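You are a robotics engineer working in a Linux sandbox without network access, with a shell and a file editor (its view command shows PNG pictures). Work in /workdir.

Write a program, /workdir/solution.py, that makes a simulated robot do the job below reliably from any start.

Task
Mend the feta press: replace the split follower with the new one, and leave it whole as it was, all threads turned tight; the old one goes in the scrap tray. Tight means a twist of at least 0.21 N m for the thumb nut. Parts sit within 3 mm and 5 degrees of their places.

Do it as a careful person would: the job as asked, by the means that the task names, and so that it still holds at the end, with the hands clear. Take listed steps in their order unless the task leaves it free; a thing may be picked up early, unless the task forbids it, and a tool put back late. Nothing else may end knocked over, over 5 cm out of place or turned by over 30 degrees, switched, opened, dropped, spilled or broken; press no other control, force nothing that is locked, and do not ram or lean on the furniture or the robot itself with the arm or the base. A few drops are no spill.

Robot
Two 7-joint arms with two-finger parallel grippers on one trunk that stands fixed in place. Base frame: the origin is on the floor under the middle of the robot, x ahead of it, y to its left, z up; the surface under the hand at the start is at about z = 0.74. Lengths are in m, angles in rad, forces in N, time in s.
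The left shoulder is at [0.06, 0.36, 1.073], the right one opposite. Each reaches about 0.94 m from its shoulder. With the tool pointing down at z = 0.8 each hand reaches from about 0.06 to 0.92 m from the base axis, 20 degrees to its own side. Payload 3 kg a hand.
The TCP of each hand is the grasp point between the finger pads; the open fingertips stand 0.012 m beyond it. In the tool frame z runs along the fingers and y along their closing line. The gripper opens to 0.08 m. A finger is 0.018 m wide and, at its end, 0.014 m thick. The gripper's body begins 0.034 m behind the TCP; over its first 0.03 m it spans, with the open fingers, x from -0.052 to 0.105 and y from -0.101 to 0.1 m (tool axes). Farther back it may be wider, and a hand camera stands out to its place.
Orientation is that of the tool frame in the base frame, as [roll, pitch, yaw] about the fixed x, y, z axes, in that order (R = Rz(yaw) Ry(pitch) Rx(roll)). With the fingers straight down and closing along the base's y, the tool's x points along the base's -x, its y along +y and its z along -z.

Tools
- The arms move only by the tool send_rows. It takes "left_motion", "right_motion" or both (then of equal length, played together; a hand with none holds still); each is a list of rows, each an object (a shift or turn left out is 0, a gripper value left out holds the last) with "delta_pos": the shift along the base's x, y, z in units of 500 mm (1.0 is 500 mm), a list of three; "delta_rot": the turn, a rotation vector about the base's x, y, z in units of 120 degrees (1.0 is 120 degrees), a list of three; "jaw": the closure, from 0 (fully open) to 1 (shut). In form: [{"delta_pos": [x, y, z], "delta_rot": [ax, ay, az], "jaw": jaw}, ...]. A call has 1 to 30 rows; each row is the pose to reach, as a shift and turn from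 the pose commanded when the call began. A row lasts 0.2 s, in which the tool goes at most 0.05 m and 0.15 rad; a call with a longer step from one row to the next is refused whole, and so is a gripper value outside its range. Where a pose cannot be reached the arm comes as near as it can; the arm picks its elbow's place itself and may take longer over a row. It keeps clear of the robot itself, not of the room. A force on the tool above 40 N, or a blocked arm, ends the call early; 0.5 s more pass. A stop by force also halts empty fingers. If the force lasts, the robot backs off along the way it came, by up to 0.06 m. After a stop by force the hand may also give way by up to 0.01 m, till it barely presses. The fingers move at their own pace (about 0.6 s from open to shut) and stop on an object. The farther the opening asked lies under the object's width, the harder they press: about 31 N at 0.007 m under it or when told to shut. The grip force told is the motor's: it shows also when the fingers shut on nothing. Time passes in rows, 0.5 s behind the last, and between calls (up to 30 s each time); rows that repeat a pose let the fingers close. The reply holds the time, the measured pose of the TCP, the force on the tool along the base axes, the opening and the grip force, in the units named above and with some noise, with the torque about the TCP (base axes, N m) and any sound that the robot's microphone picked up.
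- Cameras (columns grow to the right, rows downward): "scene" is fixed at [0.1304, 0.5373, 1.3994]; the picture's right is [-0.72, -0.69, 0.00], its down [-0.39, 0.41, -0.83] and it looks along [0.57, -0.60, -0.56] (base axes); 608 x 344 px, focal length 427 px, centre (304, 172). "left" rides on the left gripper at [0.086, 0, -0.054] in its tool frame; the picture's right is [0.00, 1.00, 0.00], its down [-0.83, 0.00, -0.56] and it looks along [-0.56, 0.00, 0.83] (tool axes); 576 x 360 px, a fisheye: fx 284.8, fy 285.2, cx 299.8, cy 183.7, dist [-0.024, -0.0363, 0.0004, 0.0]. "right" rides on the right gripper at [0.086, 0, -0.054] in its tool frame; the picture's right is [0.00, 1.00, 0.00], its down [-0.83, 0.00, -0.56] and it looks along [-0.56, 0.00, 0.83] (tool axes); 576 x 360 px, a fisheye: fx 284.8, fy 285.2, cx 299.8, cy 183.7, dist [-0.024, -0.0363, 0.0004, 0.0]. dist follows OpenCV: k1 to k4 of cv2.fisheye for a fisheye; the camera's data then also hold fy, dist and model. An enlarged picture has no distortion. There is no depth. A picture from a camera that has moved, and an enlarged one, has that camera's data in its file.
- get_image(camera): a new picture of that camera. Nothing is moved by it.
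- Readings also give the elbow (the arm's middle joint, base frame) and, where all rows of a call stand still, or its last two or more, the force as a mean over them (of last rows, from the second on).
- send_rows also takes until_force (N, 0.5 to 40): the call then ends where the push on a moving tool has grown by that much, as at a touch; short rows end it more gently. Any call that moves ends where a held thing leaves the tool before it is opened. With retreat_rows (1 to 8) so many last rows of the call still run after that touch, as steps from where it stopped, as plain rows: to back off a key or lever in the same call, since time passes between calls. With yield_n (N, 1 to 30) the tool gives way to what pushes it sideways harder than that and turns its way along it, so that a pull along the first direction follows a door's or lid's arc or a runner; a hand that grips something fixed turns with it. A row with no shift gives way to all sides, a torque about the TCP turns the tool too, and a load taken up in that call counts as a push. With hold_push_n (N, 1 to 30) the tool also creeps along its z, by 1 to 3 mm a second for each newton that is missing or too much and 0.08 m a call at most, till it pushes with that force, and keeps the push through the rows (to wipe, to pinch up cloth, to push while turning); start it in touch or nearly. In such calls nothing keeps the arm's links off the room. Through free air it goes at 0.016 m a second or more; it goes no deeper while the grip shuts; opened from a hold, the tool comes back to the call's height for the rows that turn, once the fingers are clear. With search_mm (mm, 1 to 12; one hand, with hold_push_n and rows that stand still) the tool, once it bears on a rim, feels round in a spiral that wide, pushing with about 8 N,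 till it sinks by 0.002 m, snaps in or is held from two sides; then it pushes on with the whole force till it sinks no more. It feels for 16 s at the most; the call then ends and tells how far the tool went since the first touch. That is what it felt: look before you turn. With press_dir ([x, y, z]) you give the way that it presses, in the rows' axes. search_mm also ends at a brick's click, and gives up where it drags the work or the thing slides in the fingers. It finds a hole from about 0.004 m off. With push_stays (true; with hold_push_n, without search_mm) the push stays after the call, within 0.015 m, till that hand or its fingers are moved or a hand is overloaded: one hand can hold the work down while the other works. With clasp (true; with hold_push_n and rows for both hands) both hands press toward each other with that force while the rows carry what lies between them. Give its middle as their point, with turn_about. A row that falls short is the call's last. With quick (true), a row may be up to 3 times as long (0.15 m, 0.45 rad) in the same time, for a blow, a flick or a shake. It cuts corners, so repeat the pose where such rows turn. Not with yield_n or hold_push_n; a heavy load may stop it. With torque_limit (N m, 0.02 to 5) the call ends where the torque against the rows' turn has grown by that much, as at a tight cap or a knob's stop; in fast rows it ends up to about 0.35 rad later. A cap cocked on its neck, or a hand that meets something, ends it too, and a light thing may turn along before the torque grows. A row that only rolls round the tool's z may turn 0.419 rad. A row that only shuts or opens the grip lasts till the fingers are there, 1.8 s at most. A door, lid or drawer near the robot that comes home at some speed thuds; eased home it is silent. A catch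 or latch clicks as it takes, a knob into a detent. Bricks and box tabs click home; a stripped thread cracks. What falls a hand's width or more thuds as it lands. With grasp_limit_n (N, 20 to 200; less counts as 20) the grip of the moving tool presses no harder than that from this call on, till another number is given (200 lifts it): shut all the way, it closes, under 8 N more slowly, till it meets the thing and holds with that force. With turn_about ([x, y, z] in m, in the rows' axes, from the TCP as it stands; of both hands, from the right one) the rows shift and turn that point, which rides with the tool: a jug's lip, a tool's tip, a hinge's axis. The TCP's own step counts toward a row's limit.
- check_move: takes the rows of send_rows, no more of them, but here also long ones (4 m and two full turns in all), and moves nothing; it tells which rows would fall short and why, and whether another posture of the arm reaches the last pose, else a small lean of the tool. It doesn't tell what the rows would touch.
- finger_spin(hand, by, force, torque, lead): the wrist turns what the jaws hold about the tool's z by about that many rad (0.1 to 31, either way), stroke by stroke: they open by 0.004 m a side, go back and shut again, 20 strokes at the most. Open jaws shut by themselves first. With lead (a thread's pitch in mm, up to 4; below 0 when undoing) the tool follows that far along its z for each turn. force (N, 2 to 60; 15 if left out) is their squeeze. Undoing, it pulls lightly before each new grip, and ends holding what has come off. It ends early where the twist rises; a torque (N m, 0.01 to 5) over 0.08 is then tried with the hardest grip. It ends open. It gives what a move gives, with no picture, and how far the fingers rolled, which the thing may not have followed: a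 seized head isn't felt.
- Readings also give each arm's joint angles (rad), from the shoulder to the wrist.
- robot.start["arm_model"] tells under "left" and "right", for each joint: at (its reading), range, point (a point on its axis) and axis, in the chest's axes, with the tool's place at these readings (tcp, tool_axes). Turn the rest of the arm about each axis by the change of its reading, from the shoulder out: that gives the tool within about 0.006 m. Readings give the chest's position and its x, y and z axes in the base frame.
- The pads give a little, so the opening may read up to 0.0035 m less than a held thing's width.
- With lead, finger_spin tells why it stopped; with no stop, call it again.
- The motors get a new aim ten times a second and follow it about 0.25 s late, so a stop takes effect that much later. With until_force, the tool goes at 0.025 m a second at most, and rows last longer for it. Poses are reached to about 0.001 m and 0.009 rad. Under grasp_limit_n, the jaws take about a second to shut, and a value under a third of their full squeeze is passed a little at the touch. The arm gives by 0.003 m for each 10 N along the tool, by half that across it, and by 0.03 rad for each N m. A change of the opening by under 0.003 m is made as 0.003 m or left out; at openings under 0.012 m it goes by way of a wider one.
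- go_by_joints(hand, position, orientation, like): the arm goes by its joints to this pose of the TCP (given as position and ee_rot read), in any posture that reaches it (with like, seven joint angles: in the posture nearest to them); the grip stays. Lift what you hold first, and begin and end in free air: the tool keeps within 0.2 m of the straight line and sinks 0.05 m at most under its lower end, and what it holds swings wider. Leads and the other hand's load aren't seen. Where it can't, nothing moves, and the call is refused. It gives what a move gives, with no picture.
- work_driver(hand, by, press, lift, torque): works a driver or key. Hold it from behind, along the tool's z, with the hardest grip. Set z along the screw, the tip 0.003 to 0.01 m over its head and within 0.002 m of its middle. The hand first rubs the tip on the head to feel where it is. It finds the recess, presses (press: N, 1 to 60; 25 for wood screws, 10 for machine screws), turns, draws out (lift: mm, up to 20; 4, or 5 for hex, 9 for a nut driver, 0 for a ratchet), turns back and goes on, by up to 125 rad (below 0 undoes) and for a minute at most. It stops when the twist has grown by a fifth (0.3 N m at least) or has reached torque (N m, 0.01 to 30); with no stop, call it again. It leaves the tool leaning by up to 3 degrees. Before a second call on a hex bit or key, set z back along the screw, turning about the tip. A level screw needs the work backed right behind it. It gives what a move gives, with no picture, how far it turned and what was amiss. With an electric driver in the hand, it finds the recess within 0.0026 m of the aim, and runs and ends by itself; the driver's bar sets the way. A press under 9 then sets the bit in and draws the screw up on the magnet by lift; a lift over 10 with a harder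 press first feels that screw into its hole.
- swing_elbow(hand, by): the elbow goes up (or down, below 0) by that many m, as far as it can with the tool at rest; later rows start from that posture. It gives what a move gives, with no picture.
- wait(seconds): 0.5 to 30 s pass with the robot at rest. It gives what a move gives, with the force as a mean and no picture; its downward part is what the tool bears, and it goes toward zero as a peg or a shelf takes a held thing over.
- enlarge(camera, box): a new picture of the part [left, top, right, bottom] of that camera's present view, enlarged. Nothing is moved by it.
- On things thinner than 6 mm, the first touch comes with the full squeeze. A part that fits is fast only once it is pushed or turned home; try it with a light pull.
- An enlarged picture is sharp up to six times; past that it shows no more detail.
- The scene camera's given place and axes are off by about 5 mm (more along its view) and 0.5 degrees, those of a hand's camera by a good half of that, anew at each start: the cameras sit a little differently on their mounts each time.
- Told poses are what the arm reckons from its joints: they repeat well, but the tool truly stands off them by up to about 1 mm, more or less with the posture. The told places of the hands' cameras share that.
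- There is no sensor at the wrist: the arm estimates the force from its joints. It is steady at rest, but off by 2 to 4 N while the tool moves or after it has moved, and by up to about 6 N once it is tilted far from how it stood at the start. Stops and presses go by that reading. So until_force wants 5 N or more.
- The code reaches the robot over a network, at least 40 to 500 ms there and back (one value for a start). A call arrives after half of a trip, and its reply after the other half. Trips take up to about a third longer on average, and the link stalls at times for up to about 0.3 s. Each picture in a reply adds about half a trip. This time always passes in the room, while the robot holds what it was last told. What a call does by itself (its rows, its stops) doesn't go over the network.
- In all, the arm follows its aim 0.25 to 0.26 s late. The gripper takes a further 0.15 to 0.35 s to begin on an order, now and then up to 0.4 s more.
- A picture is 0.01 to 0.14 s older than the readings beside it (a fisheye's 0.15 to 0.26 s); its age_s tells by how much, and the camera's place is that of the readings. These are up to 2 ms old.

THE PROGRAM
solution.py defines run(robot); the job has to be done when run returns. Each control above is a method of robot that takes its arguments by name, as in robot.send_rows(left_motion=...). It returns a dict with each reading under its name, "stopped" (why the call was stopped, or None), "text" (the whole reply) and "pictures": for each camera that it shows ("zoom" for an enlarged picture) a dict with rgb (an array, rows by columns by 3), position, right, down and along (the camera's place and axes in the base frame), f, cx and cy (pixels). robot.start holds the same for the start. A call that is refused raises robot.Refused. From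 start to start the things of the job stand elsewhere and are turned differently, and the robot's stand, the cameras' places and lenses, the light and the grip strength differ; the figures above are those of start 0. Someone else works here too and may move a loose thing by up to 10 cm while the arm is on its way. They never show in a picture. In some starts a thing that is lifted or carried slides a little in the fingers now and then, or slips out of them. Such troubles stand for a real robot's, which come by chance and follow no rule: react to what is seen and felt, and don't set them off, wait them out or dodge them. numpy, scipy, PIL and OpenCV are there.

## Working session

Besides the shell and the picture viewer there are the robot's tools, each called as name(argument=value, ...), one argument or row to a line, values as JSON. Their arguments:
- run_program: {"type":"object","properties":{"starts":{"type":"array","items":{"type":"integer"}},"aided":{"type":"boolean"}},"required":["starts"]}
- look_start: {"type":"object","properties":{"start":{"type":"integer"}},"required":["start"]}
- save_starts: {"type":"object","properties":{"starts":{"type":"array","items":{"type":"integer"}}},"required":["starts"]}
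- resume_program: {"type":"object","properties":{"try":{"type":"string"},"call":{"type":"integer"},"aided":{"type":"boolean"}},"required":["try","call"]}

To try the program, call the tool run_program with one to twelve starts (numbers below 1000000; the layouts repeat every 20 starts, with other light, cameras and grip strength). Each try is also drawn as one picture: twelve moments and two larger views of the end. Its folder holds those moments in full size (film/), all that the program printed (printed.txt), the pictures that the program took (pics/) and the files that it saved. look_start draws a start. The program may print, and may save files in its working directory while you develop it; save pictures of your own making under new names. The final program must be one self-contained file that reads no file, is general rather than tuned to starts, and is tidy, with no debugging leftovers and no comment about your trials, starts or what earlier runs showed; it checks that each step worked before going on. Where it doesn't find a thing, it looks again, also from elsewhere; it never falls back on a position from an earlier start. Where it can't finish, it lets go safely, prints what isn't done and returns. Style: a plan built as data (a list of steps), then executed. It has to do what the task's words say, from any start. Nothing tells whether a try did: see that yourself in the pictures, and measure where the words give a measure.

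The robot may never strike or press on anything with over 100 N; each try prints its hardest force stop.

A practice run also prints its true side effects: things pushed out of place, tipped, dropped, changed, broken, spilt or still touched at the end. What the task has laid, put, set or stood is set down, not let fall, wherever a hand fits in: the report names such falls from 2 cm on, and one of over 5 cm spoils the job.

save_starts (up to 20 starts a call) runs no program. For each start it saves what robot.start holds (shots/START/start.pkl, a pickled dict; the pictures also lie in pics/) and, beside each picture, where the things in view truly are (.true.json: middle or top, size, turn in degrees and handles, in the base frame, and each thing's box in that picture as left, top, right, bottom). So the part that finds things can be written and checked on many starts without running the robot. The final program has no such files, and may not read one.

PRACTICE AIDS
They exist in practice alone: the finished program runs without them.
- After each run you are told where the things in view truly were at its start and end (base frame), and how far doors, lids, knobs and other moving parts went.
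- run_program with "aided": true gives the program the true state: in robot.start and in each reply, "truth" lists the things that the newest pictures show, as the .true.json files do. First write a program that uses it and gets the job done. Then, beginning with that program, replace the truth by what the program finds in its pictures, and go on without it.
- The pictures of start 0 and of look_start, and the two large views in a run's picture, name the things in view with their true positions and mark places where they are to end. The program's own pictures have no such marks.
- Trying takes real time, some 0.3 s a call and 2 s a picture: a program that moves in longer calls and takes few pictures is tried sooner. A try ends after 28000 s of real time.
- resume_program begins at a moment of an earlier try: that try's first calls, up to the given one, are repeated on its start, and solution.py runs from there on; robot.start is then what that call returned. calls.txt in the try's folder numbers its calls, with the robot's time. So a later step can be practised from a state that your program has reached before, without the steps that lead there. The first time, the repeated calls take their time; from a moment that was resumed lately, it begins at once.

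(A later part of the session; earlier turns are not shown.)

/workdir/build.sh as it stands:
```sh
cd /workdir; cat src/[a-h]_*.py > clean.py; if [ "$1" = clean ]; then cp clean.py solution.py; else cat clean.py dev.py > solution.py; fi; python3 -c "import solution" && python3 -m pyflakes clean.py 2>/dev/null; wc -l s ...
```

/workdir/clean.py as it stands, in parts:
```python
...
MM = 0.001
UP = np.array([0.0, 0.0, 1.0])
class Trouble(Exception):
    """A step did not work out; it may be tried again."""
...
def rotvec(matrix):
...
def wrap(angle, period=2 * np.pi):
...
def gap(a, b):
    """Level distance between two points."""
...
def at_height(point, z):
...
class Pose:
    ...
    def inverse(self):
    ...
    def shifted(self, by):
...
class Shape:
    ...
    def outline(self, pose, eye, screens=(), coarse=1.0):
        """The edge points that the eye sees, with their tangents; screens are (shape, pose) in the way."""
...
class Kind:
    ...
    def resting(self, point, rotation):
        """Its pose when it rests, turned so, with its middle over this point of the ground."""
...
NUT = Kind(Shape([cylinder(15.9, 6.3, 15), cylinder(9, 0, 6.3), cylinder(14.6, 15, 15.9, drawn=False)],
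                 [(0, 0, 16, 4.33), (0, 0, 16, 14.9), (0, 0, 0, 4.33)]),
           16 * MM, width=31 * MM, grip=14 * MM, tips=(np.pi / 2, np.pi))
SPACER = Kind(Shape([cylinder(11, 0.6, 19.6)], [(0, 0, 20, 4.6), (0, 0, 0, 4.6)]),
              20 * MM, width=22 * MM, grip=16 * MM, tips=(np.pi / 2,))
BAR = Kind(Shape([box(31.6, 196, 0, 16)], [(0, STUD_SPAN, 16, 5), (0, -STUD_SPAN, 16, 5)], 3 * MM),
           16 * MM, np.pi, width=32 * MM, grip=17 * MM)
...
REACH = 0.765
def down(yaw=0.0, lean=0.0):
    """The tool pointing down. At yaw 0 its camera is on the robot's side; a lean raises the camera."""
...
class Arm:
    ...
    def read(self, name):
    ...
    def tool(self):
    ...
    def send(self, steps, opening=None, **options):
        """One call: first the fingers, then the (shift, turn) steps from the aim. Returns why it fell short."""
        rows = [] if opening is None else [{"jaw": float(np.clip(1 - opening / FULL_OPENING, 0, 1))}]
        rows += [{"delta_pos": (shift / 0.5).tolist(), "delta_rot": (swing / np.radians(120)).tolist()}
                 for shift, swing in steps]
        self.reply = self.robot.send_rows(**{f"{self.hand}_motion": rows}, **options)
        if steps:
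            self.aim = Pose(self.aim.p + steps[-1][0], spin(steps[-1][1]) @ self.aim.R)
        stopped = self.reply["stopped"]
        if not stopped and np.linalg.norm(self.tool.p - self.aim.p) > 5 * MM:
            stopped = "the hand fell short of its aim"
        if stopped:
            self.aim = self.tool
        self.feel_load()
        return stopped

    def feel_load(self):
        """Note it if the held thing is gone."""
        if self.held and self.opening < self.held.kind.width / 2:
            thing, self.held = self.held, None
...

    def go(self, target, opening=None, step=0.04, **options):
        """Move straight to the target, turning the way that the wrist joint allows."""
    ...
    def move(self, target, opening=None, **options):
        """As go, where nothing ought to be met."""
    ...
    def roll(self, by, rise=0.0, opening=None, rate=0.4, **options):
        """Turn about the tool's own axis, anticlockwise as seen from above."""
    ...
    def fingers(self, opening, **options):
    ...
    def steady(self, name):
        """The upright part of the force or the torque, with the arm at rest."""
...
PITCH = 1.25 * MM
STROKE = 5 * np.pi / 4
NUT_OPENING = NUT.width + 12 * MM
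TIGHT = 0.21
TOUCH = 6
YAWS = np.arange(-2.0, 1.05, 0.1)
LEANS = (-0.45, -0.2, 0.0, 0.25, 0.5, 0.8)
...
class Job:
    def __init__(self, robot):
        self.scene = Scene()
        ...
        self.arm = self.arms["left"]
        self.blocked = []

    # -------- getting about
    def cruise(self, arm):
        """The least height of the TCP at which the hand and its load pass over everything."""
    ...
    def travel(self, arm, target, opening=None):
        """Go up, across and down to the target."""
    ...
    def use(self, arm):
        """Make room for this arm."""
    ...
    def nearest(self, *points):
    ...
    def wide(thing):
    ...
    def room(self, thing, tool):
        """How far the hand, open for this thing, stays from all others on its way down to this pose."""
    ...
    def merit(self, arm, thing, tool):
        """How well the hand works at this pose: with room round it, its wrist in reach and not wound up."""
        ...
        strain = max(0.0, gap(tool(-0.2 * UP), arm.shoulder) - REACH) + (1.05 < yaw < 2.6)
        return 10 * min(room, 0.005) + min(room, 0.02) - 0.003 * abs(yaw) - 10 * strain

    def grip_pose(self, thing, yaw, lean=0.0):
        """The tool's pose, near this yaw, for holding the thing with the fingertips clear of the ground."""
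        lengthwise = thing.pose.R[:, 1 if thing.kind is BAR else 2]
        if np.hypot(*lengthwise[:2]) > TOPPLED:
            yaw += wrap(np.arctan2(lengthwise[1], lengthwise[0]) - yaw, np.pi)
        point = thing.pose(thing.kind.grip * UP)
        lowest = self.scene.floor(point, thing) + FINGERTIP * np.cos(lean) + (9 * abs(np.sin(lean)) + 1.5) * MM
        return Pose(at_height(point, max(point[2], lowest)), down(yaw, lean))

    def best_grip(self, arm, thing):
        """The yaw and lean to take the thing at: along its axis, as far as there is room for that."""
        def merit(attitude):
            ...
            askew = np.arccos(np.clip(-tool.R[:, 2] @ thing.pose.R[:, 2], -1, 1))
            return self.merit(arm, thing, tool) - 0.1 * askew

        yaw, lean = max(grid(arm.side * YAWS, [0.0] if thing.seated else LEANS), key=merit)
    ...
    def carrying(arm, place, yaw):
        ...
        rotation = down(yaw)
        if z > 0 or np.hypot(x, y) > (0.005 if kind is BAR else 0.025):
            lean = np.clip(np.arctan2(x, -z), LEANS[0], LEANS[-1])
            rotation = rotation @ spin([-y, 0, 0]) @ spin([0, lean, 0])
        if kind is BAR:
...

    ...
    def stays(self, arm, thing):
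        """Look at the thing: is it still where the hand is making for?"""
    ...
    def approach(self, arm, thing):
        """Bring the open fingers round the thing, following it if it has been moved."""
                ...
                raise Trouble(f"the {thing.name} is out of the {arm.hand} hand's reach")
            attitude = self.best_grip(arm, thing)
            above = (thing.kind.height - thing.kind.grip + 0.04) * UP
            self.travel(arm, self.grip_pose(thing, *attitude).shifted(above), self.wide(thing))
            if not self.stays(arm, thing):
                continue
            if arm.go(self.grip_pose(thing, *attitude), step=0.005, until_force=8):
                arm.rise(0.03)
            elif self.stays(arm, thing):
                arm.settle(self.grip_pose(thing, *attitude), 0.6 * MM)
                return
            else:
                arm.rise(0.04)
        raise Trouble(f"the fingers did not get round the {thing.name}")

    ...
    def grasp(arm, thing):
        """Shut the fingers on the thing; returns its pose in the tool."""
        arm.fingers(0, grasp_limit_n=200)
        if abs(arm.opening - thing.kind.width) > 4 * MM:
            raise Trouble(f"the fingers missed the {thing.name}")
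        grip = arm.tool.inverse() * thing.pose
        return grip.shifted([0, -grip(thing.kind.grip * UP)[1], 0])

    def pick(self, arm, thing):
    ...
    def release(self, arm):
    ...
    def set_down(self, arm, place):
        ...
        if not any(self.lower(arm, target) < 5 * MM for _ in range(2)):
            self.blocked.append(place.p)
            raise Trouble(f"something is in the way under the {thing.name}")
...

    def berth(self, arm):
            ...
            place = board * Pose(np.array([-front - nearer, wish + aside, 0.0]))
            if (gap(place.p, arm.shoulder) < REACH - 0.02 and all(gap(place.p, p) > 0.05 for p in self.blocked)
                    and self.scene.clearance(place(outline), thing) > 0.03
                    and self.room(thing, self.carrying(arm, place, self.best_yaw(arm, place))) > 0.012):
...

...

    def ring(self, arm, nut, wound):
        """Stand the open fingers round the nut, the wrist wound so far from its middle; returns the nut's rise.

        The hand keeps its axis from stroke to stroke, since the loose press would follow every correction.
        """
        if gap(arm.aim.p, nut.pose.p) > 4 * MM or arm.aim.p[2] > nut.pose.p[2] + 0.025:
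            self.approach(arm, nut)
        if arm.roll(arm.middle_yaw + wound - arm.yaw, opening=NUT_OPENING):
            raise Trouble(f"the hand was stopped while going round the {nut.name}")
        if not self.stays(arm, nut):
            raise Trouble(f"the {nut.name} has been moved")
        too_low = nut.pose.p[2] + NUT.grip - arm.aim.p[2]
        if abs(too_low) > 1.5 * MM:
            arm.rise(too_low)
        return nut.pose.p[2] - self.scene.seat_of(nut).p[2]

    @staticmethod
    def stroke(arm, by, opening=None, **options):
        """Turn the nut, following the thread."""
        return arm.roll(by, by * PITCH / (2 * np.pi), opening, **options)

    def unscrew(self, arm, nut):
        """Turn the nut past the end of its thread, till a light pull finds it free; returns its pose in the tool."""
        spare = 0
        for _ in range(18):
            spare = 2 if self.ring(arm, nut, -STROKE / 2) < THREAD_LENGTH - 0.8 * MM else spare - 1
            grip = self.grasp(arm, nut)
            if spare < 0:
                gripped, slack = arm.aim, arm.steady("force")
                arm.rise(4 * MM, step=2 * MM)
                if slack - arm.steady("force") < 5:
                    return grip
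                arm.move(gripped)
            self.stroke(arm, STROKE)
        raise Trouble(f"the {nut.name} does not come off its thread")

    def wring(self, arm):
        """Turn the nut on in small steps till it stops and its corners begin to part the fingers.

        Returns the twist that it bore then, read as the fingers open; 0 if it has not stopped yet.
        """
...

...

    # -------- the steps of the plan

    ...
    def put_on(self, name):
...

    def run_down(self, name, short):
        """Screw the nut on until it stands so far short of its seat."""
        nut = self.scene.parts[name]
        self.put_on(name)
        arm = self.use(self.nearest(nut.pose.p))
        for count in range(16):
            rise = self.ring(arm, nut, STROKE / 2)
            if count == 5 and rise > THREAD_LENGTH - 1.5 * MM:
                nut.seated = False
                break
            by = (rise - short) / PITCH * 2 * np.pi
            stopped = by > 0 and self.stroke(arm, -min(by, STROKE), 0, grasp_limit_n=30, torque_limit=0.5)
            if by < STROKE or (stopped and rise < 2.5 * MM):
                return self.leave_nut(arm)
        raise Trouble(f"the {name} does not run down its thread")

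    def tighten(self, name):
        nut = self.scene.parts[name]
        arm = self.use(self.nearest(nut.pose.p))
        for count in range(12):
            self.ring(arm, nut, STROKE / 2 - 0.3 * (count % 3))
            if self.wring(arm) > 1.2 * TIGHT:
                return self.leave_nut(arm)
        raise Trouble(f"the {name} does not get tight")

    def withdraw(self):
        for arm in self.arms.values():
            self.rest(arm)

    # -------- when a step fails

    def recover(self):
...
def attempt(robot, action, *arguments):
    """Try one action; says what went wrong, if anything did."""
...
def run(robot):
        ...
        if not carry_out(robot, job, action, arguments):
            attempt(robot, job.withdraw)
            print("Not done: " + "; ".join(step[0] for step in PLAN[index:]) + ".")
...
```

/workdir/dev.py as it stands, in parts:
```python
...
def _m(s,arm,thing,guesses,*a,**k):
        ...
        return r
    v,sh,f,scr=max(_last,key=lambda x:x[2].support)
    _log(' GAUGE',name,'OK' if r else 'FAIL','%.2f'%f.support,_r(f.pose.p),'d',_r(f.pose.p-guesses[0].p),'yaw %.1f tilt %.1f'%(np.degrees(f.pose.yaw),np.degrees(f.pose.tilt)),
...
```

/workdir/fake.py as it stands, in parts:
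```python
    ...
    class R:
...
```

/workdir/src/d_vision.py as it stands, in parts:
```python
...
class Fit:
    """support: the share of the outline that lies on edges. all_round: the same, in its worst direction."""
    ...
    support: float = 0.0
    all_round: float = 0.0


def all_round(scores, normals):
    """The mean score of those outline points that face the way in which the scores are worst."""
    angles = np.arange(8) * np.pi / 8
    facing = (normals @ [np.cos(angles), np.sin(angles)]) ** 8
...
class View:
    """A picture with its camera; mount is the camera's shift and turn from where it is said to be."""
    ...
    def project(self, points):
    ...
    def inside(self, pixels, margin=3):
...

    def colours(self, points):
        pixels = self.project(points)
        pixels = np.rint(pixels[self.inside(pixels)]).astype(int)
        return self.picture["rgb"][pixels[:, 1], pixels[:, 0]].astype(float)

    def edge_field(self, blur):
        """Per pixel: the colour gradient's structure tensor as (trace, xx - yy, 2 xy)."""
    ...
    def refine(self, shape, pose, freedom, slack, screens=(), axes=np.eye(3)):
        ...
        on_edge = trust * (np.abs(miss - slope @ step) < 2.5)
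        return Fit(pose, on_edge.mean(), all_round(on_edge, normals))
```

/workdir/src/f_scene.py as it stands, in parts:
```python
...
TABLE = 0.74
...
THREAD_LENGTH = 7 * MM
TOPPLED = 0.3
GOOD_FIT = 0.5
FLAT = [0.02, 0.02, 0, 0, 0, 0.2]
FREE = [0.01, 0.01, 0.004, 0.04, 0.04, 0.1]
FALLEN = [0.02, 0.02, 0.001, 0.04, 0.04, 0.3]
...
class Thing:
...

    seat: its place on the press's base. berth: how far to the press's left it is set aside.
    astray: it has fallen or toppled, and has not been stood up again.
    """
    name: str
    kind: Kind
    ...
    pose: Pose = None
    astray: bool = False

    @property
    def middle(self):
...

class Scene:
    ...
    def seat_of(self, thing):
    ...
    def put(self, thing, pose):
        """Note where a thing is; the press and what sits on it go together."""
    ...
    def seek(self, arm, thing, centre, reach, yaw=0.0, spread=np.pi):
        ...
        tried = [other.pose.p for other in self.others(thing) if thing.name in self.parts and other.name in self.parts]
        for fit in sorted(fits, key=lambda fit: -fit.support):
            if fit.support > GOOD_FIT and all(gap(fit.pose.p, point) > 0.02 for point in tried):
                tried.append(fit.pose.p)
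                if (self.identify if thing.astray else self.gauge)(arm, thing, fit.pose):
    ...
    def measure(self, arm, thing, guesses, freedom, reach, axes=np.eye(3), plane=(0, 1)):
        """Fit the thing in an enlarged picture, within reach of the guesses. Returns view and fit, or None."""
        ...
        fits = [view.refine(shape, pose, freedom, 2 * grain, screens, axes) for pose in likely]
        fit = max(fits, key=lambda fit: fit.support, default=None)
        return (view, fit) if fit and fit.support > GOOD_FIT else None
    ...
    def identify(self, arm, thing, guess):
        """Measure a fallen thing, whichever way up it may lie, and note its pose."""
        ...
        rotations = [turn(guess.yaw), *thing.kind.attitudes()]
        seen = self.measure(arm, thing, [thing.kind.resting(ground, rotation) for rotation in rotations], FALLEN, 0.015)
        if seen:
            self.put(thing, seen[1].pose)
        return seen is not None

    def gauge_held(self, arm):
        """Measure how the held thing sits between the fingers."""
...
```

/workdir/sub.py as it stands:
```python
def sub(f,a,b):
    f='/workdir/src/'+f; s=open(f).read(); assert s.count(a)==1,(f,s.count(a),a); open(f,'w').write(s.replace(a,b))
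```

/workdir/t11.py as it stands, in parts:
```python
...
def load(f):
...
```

```bash
cd /workdir; cat > /tmp/e4.py <<'E'
from sub import sub
sub('d_vision.py','''        return Fit(pose, on_edge.mean(), all_round(on_edge, normals))''','''        in_sight = len(points) / len(shape.outline(pose, self.eye)[0])
        return Fit(pose, on_edge.mean(), all_round(on_edge, normals) * min(1.0, in_sight / 0.7))''')
E
PYTHONPATH=. python3 /tmp/e4.py; sh build.sh
python3 t11.py runs/012_start3/0{45,49,57}*seek*.pkl runs/012_start17/044*seek*.pkl 2>&1 | sed 's/np.float64//g; s/[()]//g' &
cat > t12.py <<'E'
import sys,numpy as np
from t11 import *
for f in sys.argv[1:]:
    d,sc,th,a,v=load(f); th.astray=True
    a.look_closely=lambda *k:v; a.camera=Pose(a.tool.inverse()(v.eye))
    T=[t for t in d['truth'] if t['name']=='thumb nut' and t['centre'][2]<.85]
    fits=[]; rf=View.refine
    def r(*k,**kk): x=rf(*k,**kk); fits.append(x); return x
    View.refine=r; sc.identify(a,th,Pose(*d['guess'])); View.refine=rf
    def dist(x): return min([np.linalg.norm(x.pose(8*MM*UP)-t['centre']) for t in T] or [9])
    if fits:
        x=max(fits,key=lambda x:x.support+x.all_round); print(f[9:32],'TRUE ' if dist(x)<.006 else 'false','%.2f %.2f'%(x.support,x.all_round),'tilt %.0f'%np.degrees(x.pose.tilt))
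E
python3 t12.py $(for s in 0 1 3 17; do ls runs/012_start$s/0[4-9]*_nut.pkl | grep -v seek | head -9; done) > /tmp/o12; wait; cat /tmp/o12
```

```text
1403 solution.py
start3/045_l_seek_left_ [[0.622, 0.114, 0.777], 0] in 9.6s
    true [0.88, 0.77, 0.52, 0.42]  false by support [0.79, 0.09, 0.71, 0.03] by round [0.43, 0.28, 0.35, 0.27, 0.35, 0.27]
start3/049_l_seek_left_ [[0.622, 0.114, 0.777], 0] in 10.0s
    true [0.91, 0.82, 0.61, 0.54]  false by support [0.84, 0.02, 0.79, 0.01] by round [0.49, 0.4, 0.53, 0.39, 0.51, 0.37]
start3/057_l_seek_left_ [[0.622, 0.114, 0.777], 0] in 8.9s
    true [0.87, 0.76, 0.87, 0.76]  false by support [0.88, 0.04, 0.82, 0.22] by round [0.7, 0.26, 0.34, 0.25, 0.37, 0.24]
start17/044_l_seek_left [[0.746, 0.096, 0.756], 90] in 9.4s
    true [0.45, 0.36, 0.47, 0.33]  false by support [0.87, 0.01, 0.7, 0.16] by round [0.46, 0.39, 0.46, 0.39, 0.46, 0.39]
start0/044_l_left_nut.p TRUE  0.41 0.23 tilt 86
start0/045_l_left_nut.p TRUE  0.61 0.42 tilt 89
start0/046_l_left_nut.p TRUE  0.63 0.45 tilt 89
start0/047_l_left_nut.p TRUE  0.64 0.47 tilt 89
start0/050_l_left_nut.p TRUE  0.62 0.48 tilt 89
start0/052_l_left_nut.p TRUE  0.62 0.39 tilt 90
start0/053_l_left_nut.p TRUE  0.56 0.18 tilt 91
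start0/055_l_left_nut.p TRUE  0.63 0.48 tilt 89
start0/056_l_left_nut.p TRUE  0.62 0.44 tilt 89
start1/066_l_right_nut. TRUE  0.44 0.25 tilt 90
start3/046_l_left_nut.p false 0.42 0.04 tilt 90
start3/047_l_left_nut.p false 0.52 0.01 tilt 90
start3/051_l_left_nut.p false 0.14 0.03 tilt 90
start3/052_l_left_nut.p false 0.36 0.04 tilt 82
start3/055_l_left_nut.p false 0.50 0.04 tilt 93
start3/058_l_left_nut.p false 0.55 0.03 tilt 90
start17/045_l_left_nut. false 0.42 0.10 tilt 91
start17/049_l_left_nut. false 0.54 0.04 tilt 92
start17/050_l_left_nut. false 0.56 0.03 tilt 89
start17/055_l_left_nut. false 0.61 0.02 tilt 92
start17/056_l_left_nut. false 0.16 0.07 tilt 90
start17/057_l_left_nut. false 0.16 0.08 tilt 90
start17/063_l_left_nut. false 0.24 0.11 tilt 90
```

```bash
cd /workdir; cp -r src src_v2; cat > /tmp/e5.py <<'E'
from sub import sub
# ---- seeing
sub('d_vision.py','''    all_round: float = 0.0

''','''    all_round: float = 0.0

    def score(self):
        return self.support + self.all_round

''')
sub('d_vision.py','''    def colours(self, points):
        pixels = self.project(points)
        pixels = np.rint(pixels[self.inside(pixels)]).astype(int)
        return self.picture["rgb"][pixels[:, 1], pixels[:, 0]].astype(float)

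''','')
sub('f_scene.py','''GOOD_FIT = 0.5
''','''GOOD_FIT = 0.5
ROUND_FIT = 0.28
''')
sub('f_scene.py','''        for fit in sorted(fits, key=lambda fit: -fit.support):
            if fit.support > GOOD_FIT and all(gap(fit.pose.p, point) > 0.02 for point in tried):
''','''        for fit in sorted(fits, key=Fit.score, reverse=True):
            likely = fit.all_round > ROUND_FIT if thing.astray else fit.support > GOOD_FIT
            if likely and all(gap(fit.pose.p, point) > 0.02 for point in tried):
''')
sub('f_scene.py','fit = max(fits, key=lambda fit: fit.support, default=None)','fit = max(fits, key=Fit.score, default=None)')
sub('f_scene.py','''        seen = self.measure(arm, thing, [thing.kind.resting(ground, rotation) for rotation in rotations], FALLEN, 0.015)
        if seen:
            self.put(thing, seen[1].pose)
        return seen is not None
''','''        seen = self.measure(arm, thing, [thing.kind.resting(ground, rotation) for rotation in rotations], FALLEN, 0.015)
        if seen is None or seen[1].all_round < ROUND_FIT:
            return False
        self.put(thing, seen[1].pose)
        return True
''')
sub('f_scene.py','''    astray: it has fallen or toppled, and has not been stood up again.
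''','''    astray: it has fallen or toppled, and has not been stood up again.
    summit: for a nut, how high over its seat it was seen before it was screwed down.
''')
sub('f_scene.py','''    astray: bool = False
''','''    astray: bool = False
    summit: float = 0.0
''')
# ---- arm
sub('e_arm.py','''self.aim.p) > 5 * MM:
            stopped''','''self.aim.p) > 8 * MM:
            stopped''')
sub('e_arm.py','''self.opening < self.held.kind.width / 2:''','''self.opening < 8 * MM:''')
sub('e_arm.py','''            if stopped:
                return stopped
        return None
''','''            if stopped:
                return stopped
        if np.linalg.norm(self.tool.p - self.aim.p) > 2 * MM:
            self.aim = self.tool
        return None
''')
# ---- job
sub('g_job.py','YAWS = np.arange(-2.0, 1.05, 0.1)','YAWS = np.arange(-3.6, 1.05, 0.1)')
sub('g_job.py','''        self.blocked = []
''','''        self.blocked_places, self.blocked_grips = [], []
''')
sub('g_job.py','self.blocked.append(place.p)','self.blocked_places.append(place.p)')
sub('g_job.py','''            if (gap(place.p, arm.shoulder) < REACH - 0.02 and all(gap(place.p, p) > 0.05 for p in self.blocked)
''','''            if (gap(place.p, arm.shoulder) < REACH - 0.02 and all(gap(place.p, p) > 0.05 for p in self.blocked_places)
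''')
sub('g_job.py','''        return 10 * min(room, 0.005) + min(room, 0.02) - 0.003 * abs(yaw) - 10 * strain
''','''        return 50 * min(room, 0.002) + 10 * min(room, 0.005) + min(room, 0.02) - 0.003 * abs(yaw) - 10 * strain
''')
sub('g_job.py','''        """The tool's pose, near this yaw, for holding the thing with the fingertips clear of the ground."""
        lengthwise = thing.pose.R[:, 1 if thing.kind is BAR else 2]
        if np.hypot(*lengthwise[:2]) > TOPPLED:
            yaw += wrap(np.arctan2(lengthwise[1], lengthwise[0]) - yaw, np.pi)
''','''        """The tool's pose, near this yaw, for holding the thing with the fingertips clear of the ground.

        Long things are taken across; a nut or spacer that lies on its side may also be taken by its ends.
        """
        lengthwise = thing.pose.R[:, 1 if thing.kind is BAR else 2]
        if np.hypot(*lengthwise[:2]) > TOPPLED:
            period = np.pi / 2 if thing.kind in (NUT, SPACER) else np.pi
            yaw += wrap(np.arctan2(lengthwise[1], lengthwise[0]) - yaw, period)
''')
sub('g_job.py','''            return self.merit(arm, thing, tool) - 0.1 * askew
''','''            failures = sum(gap(tool.p, failed.p) < 0.02 and np.linalg.norm(rotvec(tool.R @ failed.R.T)) < 0.3
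                           for failed in self.blocked_grips)
            return self.merit(arm, thing, tool) - 0.1 * askew - 0.1 * failures
''')
sub('g_job.py','''        if z > 0 or np.hypot(x, y) > (0.005 if kind is BAR else 0.025):
''','''        if abs(y) < 0.7 and (z > 0 or np.hypot(x, y) > (0.005 if kind is BAR else 0.025)):
''')
sub('g_job.py','''            attitude = self.best_grip(arm, thing)
            above = (thing.kind.height - thing.kind.grip + 0.04) * UP
            self.travel(arm, self.grip_pose(thing, *attitude).shifted(above), self.wide(thing))
            if not self.stays(arm, thing):
                continue
            if arm.go(self.grip_pose(thing, *attitude), step=0.005, until_force=8):
                arm.rise(0.03)
            elif self.stays(arm, thing):
''','''            attitude = self.best_grip(arm, thing)
            tool = self.grip_pose(thing, *attitude)
            over = tool.shifted((thing.kind.height - thing.kind.grip + 0.04) * UP)
            cramped = thing.astray or self.room(thing, tool) < 3 * MM
            self.travel(arm, Pose(at_height(over.p, self.cruise(arm)), over.R) if cramped else over, self.wide(thing))
            stopped = cramped and arm.go(over, step=0.005, until_force=10)
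            if not stopped and not self.stays(arm, thing):
                continue
            if stopped or arm.go(self.grip_pose(thing, *attitude), step=0.005, until_force=8):
                self.blocked_grips.append(tool)
                arm.rise(0.03)
            elif self.stays(arm, thing):
''')
sub('g_job.py','''        if abs(arm.opening - thing.kind.width) > 4 * MM:
            raise Trouble(f"the fingers missed the {thing.name}")
        grip = arm.tool.inverse() * thing.pose
        return grip.shifted([0, -grip(thing.kind.grip * UP)[1], 0])
''','''        kind, grip = thing.kind, arm.tool.inverse() * thing.pose
        by_its_ends = abs(grip.R[1, 2]) > 0.7
        if abs(arm.opening - (kind.height if by_its_ends else kind.width)) > 4 * MM:
            raise Trouble(f"the fingers missed the {thing.name}")
        return grip.shifted([0, -grip((kind.height / 2 if by_its_ends else kind.grip) * UP)[1], 0])
''')
a=open('src/g_job.py').read()
i=a.index('    def ring(self'); j=a.index('    # -------- the steps of the plan')
a=a[:i]+'''    def ring(self, arm, nut, wound):
        """Stand the open fingers round the nut, the wrist wound so far from its middle; returns the nut's rise.

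        Small misses are left alone, since the loose press would follow every correction.
        """
        for _ in range(4):
            if gap(arm.tool.p, nut.pose.p) > 5 * MM or arm.tool.p[2] > nut.pose.p[2] + 0.025:
                self.approach(arm, nut)
            if arm.roll(arm.middle_yaw + wound - arm.yaw, opening=NUT_OPENING):
                raise Trouble(f"the hand was stopped while going round the {nut.name}")
            if self.stays(arm, nut):
                miss = nut.pose(NUT.grip * UP) - arm.tool.p
                if np.linalg.norm(miss) > 2.2 * MM:
                    arm.move(arm.aim.shifted(0.7 * miss))
                return nut.pose.p[2] - self.scene.seat_of(nut).p[2]
        raise Trouble(f"the {nut.name} does not keep its place")

    @staticmethod
    def stroke(arm, by, opening=None, **options):
        """Turn the nut, following the thread."""
        return arm.roll(by, by * PITCH / (2 * np.pi), opening, **options)

    @staticmethod
    def unclasp(arm):
        """Open the fingers round the nut, and shift the hand the way that the nut drew it."""
        drawn = arm.read("force")
        arm.fingers(NUT_OPENING)
        pull = at_height(drawn - arm.read("force"), 0)
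        if np.linalg.norm(pull) > 3:
            arm.move(arm.aim.shifted(np.clip(pull, -8, 8) * 0.25 * MM))

    def unscrew(self, arm, nut):
        """Turn the nut past the end of its thread, till a light pull finds it free; returns its pose in the tool."""
        spare = 0
        for _ in range(18):
            spare = 2 if self.ring(arm, nut, -STROKE / 2) < THREAD_LENGTH - 0.8 * MM else spare - 1
            grip = self.grasp(arm, nut)
            if spare < 0:
                gripped, slack = arm.aim, arm.steady("force")
                arm.rise(4 * MM, step=2 * MM)
                if slack - arm.steady("force") < 5:
                    return grip
                arm.move(gripped)
            self.stroke(arm, STROKE)
            self.unclasp(arm)
        raise Trouble(f"the {nut.name} does not come off its thread")

    def wring(self, arm):
        """Turn the nut on in small steps till it stops and its corners begin to part the fingers.

        Returns the twist that it bore then; 0 if it has not stopped yet.
        """
        arm.fingers(0, grasp_limit_n=200)
        narrowest, twists, parted = arm.opening, [], False
        while len(twists) < 40 and not parted:
            self.stroke(arm, -0.08)
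            twists.append(arm.read("wrist_torque")[2])
            narrowest = min(narrowest, arm.opening)
            parted = len(twists) > 1 and arm.opening > narrowest + 0.45 * MM
        self.unclasp(arm)
        return np.mean(twists[-2:]) - arm.steady("wrist_torque") if parted else 0.0

'''+a[j:]
i=a.index('    def run_down(self'); j=a.index('    def withdraw(self')
a=a[:i]+'''    def run_down(self, name, short):
        """Screw the nut on until it stands so far short of its seat, by its height and by the way it has come."""
        nut = self.scene.parts[name]
        self.put_on(name)
        arm = self.use(self.nearest(nut.pose.p))
        for count in range(16):
            rise = self.ring(arm, nut, STROKE / 2)
            nut.summit = max(nut.summit, rise)
            if count == 5 and nut.summit - rise < 1.5 * MM:
                nut.seated = False
                break
            to_go = rise - (nut.summit - THREAD_LENGTH) / 2
            by = (to_go - short) / PITCH * 2 * np.pi
            stopped = by > 0 and self.stroke(arm, -min(by, STROKE), 0, grasp_limit_n=30, torque_limit=0.5)
            self.unclasp(arm)
            if by < STROKE or (stopped and to_go < 2.5 * MM):
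                return arm.rise(0.04)
        raise Trouble(f"the {name} does not run down its thread")

    def tighten(self, name):
        """Wring the nut until it has twice borne well over the twist that counts as tight."""
        nut = self.scene.parts[name]
        arm, firm = self.use(self.nearest(nut.pose.p)), 0
        for count in range(12):
            self.ring(arm, nut, STROKE / 2 - 0.3 * (count % 3))
            firm += self.wring(arm) > 1.5 * TIGHT
            if firm == 2:
                return arm.rise(0.04)
        raise Trouble(f"the {name} does not get tight")

'''+a[j:]
a+='''
    def give_up(self):
        """Lower whatever the hand still holds until it bears, let go, and take the hands away."""
        arm = self.arm
        if arm.held:
            arm.go(Pose(at_height(arm.aim.p, TABLE), arm.aim.R), step=0.005, until_force=8)
            self.release(arm)
        self.withdraw()
'''
open('src/g_job.py','w').write(a)
sub('h_plan.py','attempt(robot, job.withdraw)','attempt(robot, job.give_up)')
E
PYTHONPATH=. python3 /tmp/e5.py; sed -i 's/max(_last,key=lambda x:x\[2\].support)/max(_last,key=lambda x:x[2].score())/; s/'"'"'%.2f'"'"'%f.support,_r(f.pose.p)/'"'"'%.2f\/%.2f'"'"'%(f.support,f.all_round),_r(f.pose.p)/' dev.py; sh build.sh; awk 'length>120' clean.py; cat fake.py | head -120
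```

```text
1437 solution.py
"kinematic stand-in to catch logic errors"
import sys,pickle,numpy as np,time
import clean as S
from clean import *
st=pickle.load(open('shots/0/start.pkl','rb'))
_sd=Job.set_down
def trial(bx,by,px,py,yaw,slip=None):
    base=Pose(np.array([px,py,.749]),turn(yaw))
    W={'board':Pose(np.array([bx,by,.74])),'press':base,'scrap tray':Pose(np.array([bx+.04,by+.26,.749]))}
    sc=Scene(); sc.board.pose=W['board']; sc.base.pose=base; sc.tray.pose=W['scrap tray']
    for t in [sc.hoop,*sc.studs.values(),*sc.parts.values()]: W[t.name]=base*Pose(t.seat)
    W['new follower']=Pose(np.array([bx,by-.2,.749]))
    slip=list(slip or [])
    class R:
        Refused=type('R',(Exception,),{}); start=st; t=0; calls=0; pics=0
        tool={h:Pose(np.array(st[h+'_position']),Rotation.from_euler('xyz',st[h+'_ee_rot']).as_matrix()) for h in SIDES}
        j7={'left':.27,'right':.3}; w={'left':.08,'right':.08}; held={'left':None,'right':None}; tz=0; fz=0
        def rep(s,stop=None):
            o={'stopped':stop,'time':s.t}
            for h in SIDES: o.update({h+'_position':s.tool[h].p.copy(),h+'_ee_rot':Rotation.from_matrix(s.tool[h].R).as_euler('xyz'),h+'_grip_width':s.w[h],h+'_joint angles':[0]*6+[s.j7[h]],h+'_wrist_torque':[0,0,s.tz],h+'_force':[0,0,s.fz]})
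            return o
        def wait(s,seconds): s.t+=seconds; return s.rep()
        def send_rows(s,until_force=None,torque_limit=None,grasp_limit_n=None,**kw):
            (k,rows),=kw.items(); h=k[:-7]; T0=s.tool[h]; assert 1<=len(rows)<=30,len(rows); s.t+=.8; s.calls+=1
            for r in rows:
                s.t+=.2
                if 'jaw' in r:
                    n=s.held[h]
                    if n and W[n].tilt>.1:
                        t=sc.parts[n]; a=W[n].R[:,2]; tip=0 if W[n].tilt<.74 else np.pi/2 if W[n].tilt<1.97 else np.pi
                        print('  let go at tilt %.0f -> %.0f'%(np.degrees(W[n].tilt),np.degrees(tip)))
                        W[n]=t.kind.resting(at_height(W[n].p,sc.floor(W[n].p,t)),turn(np.arctan2(a[1],a[0]))@spin([0,tip,0]))
                    s.t+=.5; s.w[h]=.08*(1-r['jaw']); s.held[h]=None; s.tz=0
                    if r['jaw']==1:
                        for n,t in sc.parts.items():
                            if np.linalg.norm(W[n](t.kind.grip*UP)-s.tool[h].p)<(.004 if W[n].tilt<.1 and s.tool[h].tilt>3 else .016): s.held[h]=n; s.w[h]=t.kind.width; s.g=s.tool[h].inverse()*W[n]
                T=Pose(T0.p+np.array(r.get('delta_pos',[0,0,0]))*.5,spin(np.array(r.get('delta_rot',[0,0,0]))*np.radians(120))@T0.R)
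                d=rotvec(T.R@s.tool[h].R.T); dp=T.p-s.tool[h].p
                assert np.linalg.norm(dp)<=.05 and np.linalg.norm(d)<=(.419 if np.hypot(*dp[:2])<1e-4 else .15),(dp,d)
                assert gap(T.p,[.06,.36*SIDES[h]])<.79,(h,T.p)
                assert T(hand_points(s.w[h]))[:,2].min()>.7365,('table',T(hand_points(s.w[h]))[:,2].min())
                n=s.held[h]
                if n:
                    P=T*s.g; t=sc.parts[n]; seat=(base*Pose(t.seat)).p; s.fz=0
                    if t.kind is NUT and gap(P.p,seat)<.003 and abs(d[2])>.02 and P.p[2]<seat[2]+.012:
                        z=W[n].p[2]+d[2]*PITCH/2/np.pi; W[n]=Pose(at_height(seat,np.clip(z,seat[2],seat[2]+.007))); s.g=T.inverse()*W[n]
                        if z<seat[2]:
                            s.tz=.5; s.w[h]+=.0005
                            if torque_limit: return s.rep('torque')
                    elif t.kind is NUT and gap(P.p,seat)<.003 and W[n].p[2]<seat[2]+.00699: s.fz=-10*(P.p[2]>W[n].p[2]+.002)
                    else:
                        fl=seat[2]+.007*(t.kind is NUT) if gap(P.p,seat)<.003 else sc.floor(P.p,t) if P.p[2]<.8 else 0
                        low=P.p[2]-t.kind.shape.depth(P.R)
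                        if low<fl-.0015 and dp[2]<0: s.tool[h]=T.shifted((fl-low)*UP); W[n]=s.tool[h]*s.g; return s.rep('force')
                        W[n]=P
                        if slip and slip[0][0]==n and P.p[2]>.93 and np.hypot(*dp[:2])>.01:
                            _,off,a,tip=slip.pop(0); p=base([*off,0]); W[n]=t.kind.resting(at_height(p,sc.floor(p,t)),turn(a)@spin([0,tip,0])); s.held[h]=None; s.w[h]=0; s.tool[h]=T; return s.rep('left')
                s.j7[h]+=d[2]*SIDES[h]; assert -3.6<s.j7[h]<2.05,s.j7
                s.tool[h]=T
            return s.rep()
    rob=R()
    def measure(s,arm,thing,guesses,*a,**k):
        rob.t+=.5; rob.pics+=1; s.screens(arm,thing)
        cam=arm.tool*arm.camera
        return (View({**arm.lens,'position':cam.p,**dict(zip(('right','down','along'),cam.R.T))},arm.mount),Fit(W[thing.name],.9)) if min(np.linalg.norm(W[thing.name].p-g.p) for g in guesses)<.02 else None
    def seek(s,arm,thing,*a,**k): s.put(thing,W[thing.name]); return True
    Scene.measure=measure; Scene.seek=seek
    def sd2(s,arm,place):
        print(arm.hand[0],arm.held.name[:9],np.round(place.p[:2],2).tolist(),'y%.1f l%.1f>y%.1f'%(arm.yaw,np.pi-arm.aim.tilt,s.best_yaw(arm,place)),end='; '); _sd(s,arm,place)
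    Job.set_down=sd2; t0=time.time()
    run(rob); print('t',round(rob.t),'calls',rob.calls,'pics',rob.pics,'cpu %.0f'%(time.time()-t0),[float(np.round(np.linalg.norm(W[n].p-(base*Pose(t.seat)).p)*1000,1)) for n,t in sc.parts.items()])
if __name__=='__main__':
    trial(.648,-.005,.638,-.045,-.17); trial(.571,.09,.6,.16,.2,[('left nut',(-.1,.15),1,np.pi),('right spacer',(-.15,-.1),.3,np.pi/2)])
    trial(.584,-.148,.575,-.124,.3,[('left nut',(-.05,.075),1,0),('right nut',(-.085,0),0,0),('crossbar',(-.2,0),1,0),('new follower',(-.15,-.2),2,np.pi/2)])
    trial(.677,-.02,.69,.03,-.4,[('left nut',(0.0,.13),1,np.pi),('right nut',(.09,-.06),2,np.pi/2)]); trial(.59,.069,.55,.136,-.4)
```

```bash
cd /workdir; ls; ls src; wc -l src/*; cat build.sh; cat fake.py
```

```text
aided1.py
aided2.py
build.sh
chaos.py
clean.py
dev.py
exp1.py
fake.py
head1.py
lib.py
m.py
mont.py
mounts.pkl
pics
pl.sh
runs
shots
solution.py
src
src_v1
src_v2
start0
sub.py
t1.py
t10.py
t11.py
t12.py
t2.py
t3.py
t4.py
t5.py
t6.py
t7.py
t8.py
t8b.py
t9.py
tab.py
v
vis.py
a_head.py
b_shapes.py
c_models.py
d_vision.py
e_arm.py
f_scene.py
g_job.py
h_plan.py
   76 src/a_head.py
  115 src/b_shapes.py
   46 src/c_models.py
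  134 src/d_vision.py
  197 src/e_arm.py
  190 src/f_scene.py
  529 src/g_job.py
   56 src/h_plan.py
 1343 total
cd /workdir; cat src/[a-h]_*.py > clean.py; if [ "$1" = clean ]; then cp clean.py solution.py; else cat clean.py dev.py > solution.py; fi; python3 -c "import solution" && python3 -m pyflakes clean.py 2>/dev/null; wc -l solution.py
"kinematic stand-in to catch logic errors"
import sys,pickle,numpy as np,time
import clean as S
from clean import *
st=pickle.load(open('shots/0/start.pkl','rb'))
_sd=Job.set_down
def trial(bx,by,px,py,yaw,slip=None):
    base=Pose(np.array([px,py,.749]),turn(yaw))
    W={'board':Pose(np.array([bx,by,.74])),'press':base,'scrap tray':Pose(np.array([bx+.04,by+.26,.749]))}
    sc=Scene(); sc.board.pose=W['board']; sc.base.pose=base; sc.tray.pose=W['scrap tray']
    for t in [sc.hoop,*sc.studs.values(),*sc.parts.values()]: W[t.name]=base*Pose(t.seat)
    W['new follower']=Pose(np.array([bx,by-.2,.749]))
    slip=list(slip or [])
    class R:
        Refused=type('R',(Exception,),{}); start=st; t=0; calls=0; pics=0
        tool={h:Pose(np.array(st[h+'_position']),Rotation.from_euler('xyz',st[h+'_ee_rot']).as_matrix()) for h in SIDES}
        j7={'left':.27,'right':.3}; w={'left':.08,'right':.08}; held={'left':None,'right':None}; tz=0; fz=0
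        def rep(s,stop=None):
            o={'stopped':stop,'time':s.t}
            for h in SIDES: o.update({h+'_position':s.tool[h].p.copy(),h+'_ee_rot':Rotation.from_matrix(s.tool[h].R).as_euler('xyz'),h+'_grip_width':s.w[h],h+'_joint angles':[0]*6+[s.j7[h]],h+'_wrist_torque':[0,0,s.tz],h+'_force':[0,0,s.fz]})
            return o
        def wait(s,seconds): s.t+=seconds; return s.rep()
        def send_rows(s,until_force=None,torque_limit=None,grasp_limit_n=None,**kw):
            (k,rows),=kw.items(); h=k[:-7]; T0=s.tool[h]; assert 1<=len(rows)<=30,len(rows); s.t+=.8; s.calls+=1
            for r in rows:
                s.t+=.2
                if 'jaw' in r:
                    n=s.held[h]
                    if n and W[n].tilt>.1:
                        t=sc.parts[n]; a=W[n].R[:,2]; tip=0 if W[n].tilt<.74 else np.pi/2 if W[n].tilt<1.97 else np.pi
                        print('  let go at tilt %.0f -> %.0f'%(np.degrees(W[n].tilt),np.degrees(tip)))
                        W[n]=t.kind.resting(at_height(W[n].p,sc.floor(W[n].p,t)),turn(np.arctan2(a[1],a[0]))@spin([0,tip,0]))
                    s.t+=.5; s.w[h]=.08*(1-r['jaw']); s.held[h]=None; s.tz=0
                    if r['jaw']==1:
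                        for n,t in sc.parts.items():
                            if np.linalg.norm(W[n](t.kind.grip*UP)-s.tool[h].p)<(.004 if W[n].tilt<.1 and s.tool[h].tilt>3 else .016): s.held[h]=n; s.w[h]=t.kind.width; s.g=s.tool[h].inverse()*W[n]
                T=Pose(T0.p+np.array(r.get('delta_pos',[0,0,0]))*.5,spin(np.array(r.get('delta_rot',[0,0,0]))*np.radians(120))@T0.R)
                d=rotvec(T.R@s.tool[h].R.T); dp=T.p-s.tool[h].p
                assert np.linalg.norm(dp)<=.05 and np.linalg.norm(d)<=(.419 if np.hypot(*dp[:2])<1e-4 else .15),(dp,d)
                assert gap(T.p,[.06,.36*SIDES[h]])<.79,(h,T.p)
                assert T(hand_points(s.w[h]))[:,2].min()>.7365,('table',T(hand_points(s.w[h]))[:,2].min())
                n=s.held[h]
                if n:
                    P=T*s.g; t=sc.parts[n]; seat=(base*Pose(t.seat)).p; s.fz=0
                    if t.kind is NUT and gap(P.p,seat)<.003 and abs(d[2])>.02 and P.p[2]<seat[2]+.012:
                        z=W[n].p[2]+d[2]*PITCH/2/np.pi; W[n]=Pose(at_height(seat,np.clip(z,seat[2],seat[2]+.007))); s.g=T.inverse()*W[n]
                        if z<seat[2]:
                            s.tz=.5; s.w[h]+=.0005
                            if torque_limit: return s.rep('torque')
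                    elif t.kind is NUT and gap(P.p,seat)<.003 and W[n].p[2]<seat[2]+.00699: s.fz=-10*(P.p[2]>W[n].p[2]+.002)
                    else:
                        fl=seat[2]+.007*(t.kind is NUT) if gap(P.p,seat)<.003 else sc.floor(P.p,t) if P.p[2]<.8 else 0
                        low=P.p[2]-t.kind.shape.depth(P.R)
                        if low<fl-.0015 and dp[2]<0: s.tool[h]=T.shifted((fl-low)*UP); W[n]=s.tool[h]*s.g; return s.rep('force')
                        W[n]=P
                        if slip and slip[0][0]==n and P.p[2]>.93 and np.hypot(*dp[:2])>.01:
                            _,off,a,tip=slip.pop(0); p=base([*off,0]); W[n]=t.kind.resting(at_height(p,sc.floor(p,t)),turn(a)@spin([0,tip,0])); s.held[h]=None; s.w[h]=0; s.tool[h]=T; return s.rep('left')
                s.j7[h]+=d[2]*SIDES[h]; assert -3.6<s.j7[h]<2.05,s.j7
                s.tool[h]=T
            return s.rep()
    rob=R()
    def measure(s,arm,thing,guesses,*a,**k):
        rob.t+=.5; rob.pics+=1; s.screens(arm,thing)
        cam=arm.tool*arm.camera
        return (View({**arm.lens,'position':cam.p,**dict(zip(('right','down','along'),cam.R.T))},arm.mount),Fit(W[thing.name],.9)) if min(np.linalg.norm(W[thing.name].p-g.p) for g in guesses)<.02 else None
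    def seek(s,arm,thing,*a,**k): s.put(thing,W[thing.name]); return True
    Scene.measure=measure; Scene.seek=seek
    def sd2(s,arm,place):
        print(arm.hand[0],arm.held.name[:9],np.round(place.p[:2],2).tolist(),'y%.1f l%.1f>y%.1f'%(arm.yaw,np.pi-arm.aim.tilt,s.best_yaw(arm,place)),end='; '); _sd(s,arm,place)
    Job.set_down=sd2; t0=time.time()
    run(rob); print('t',round(rob.t),'calls',rob.calls,'pics',rob.pics,'cpu %.0f'%(time.time()-t0),[float(np.round(np.linalg.norm(W[n].p-(base*Pose(t.seat)).p)*1000,1)) for n,t in sc.parts.items()])
if __name__=='__main__':
    trial(.648,-.005,.638,-.045,-.17); trial(.571,.09,.6,.16,.2,[('left nut',(-.1,.15),1,np.pi),('right spacer',(-.15,-.1),.3,np.pi/2)])
    trial(.584,-.148,.575,-.124,.3,[('left nut',(-.05,.075),1,0),('right nut',(-.085,0),0,0),('crossbar',(-.2,0),1,0),('new follower',(-.15,-.2),2,np.pi/2)])
    trial(.677,-.02,.69,.03,-.4,[('left nut',(0.0,.13),1,np.pi),('right nut',(.09,-.06),2,np.pi/2)]); trial(.59,.069,.55,.136,-.4)
```

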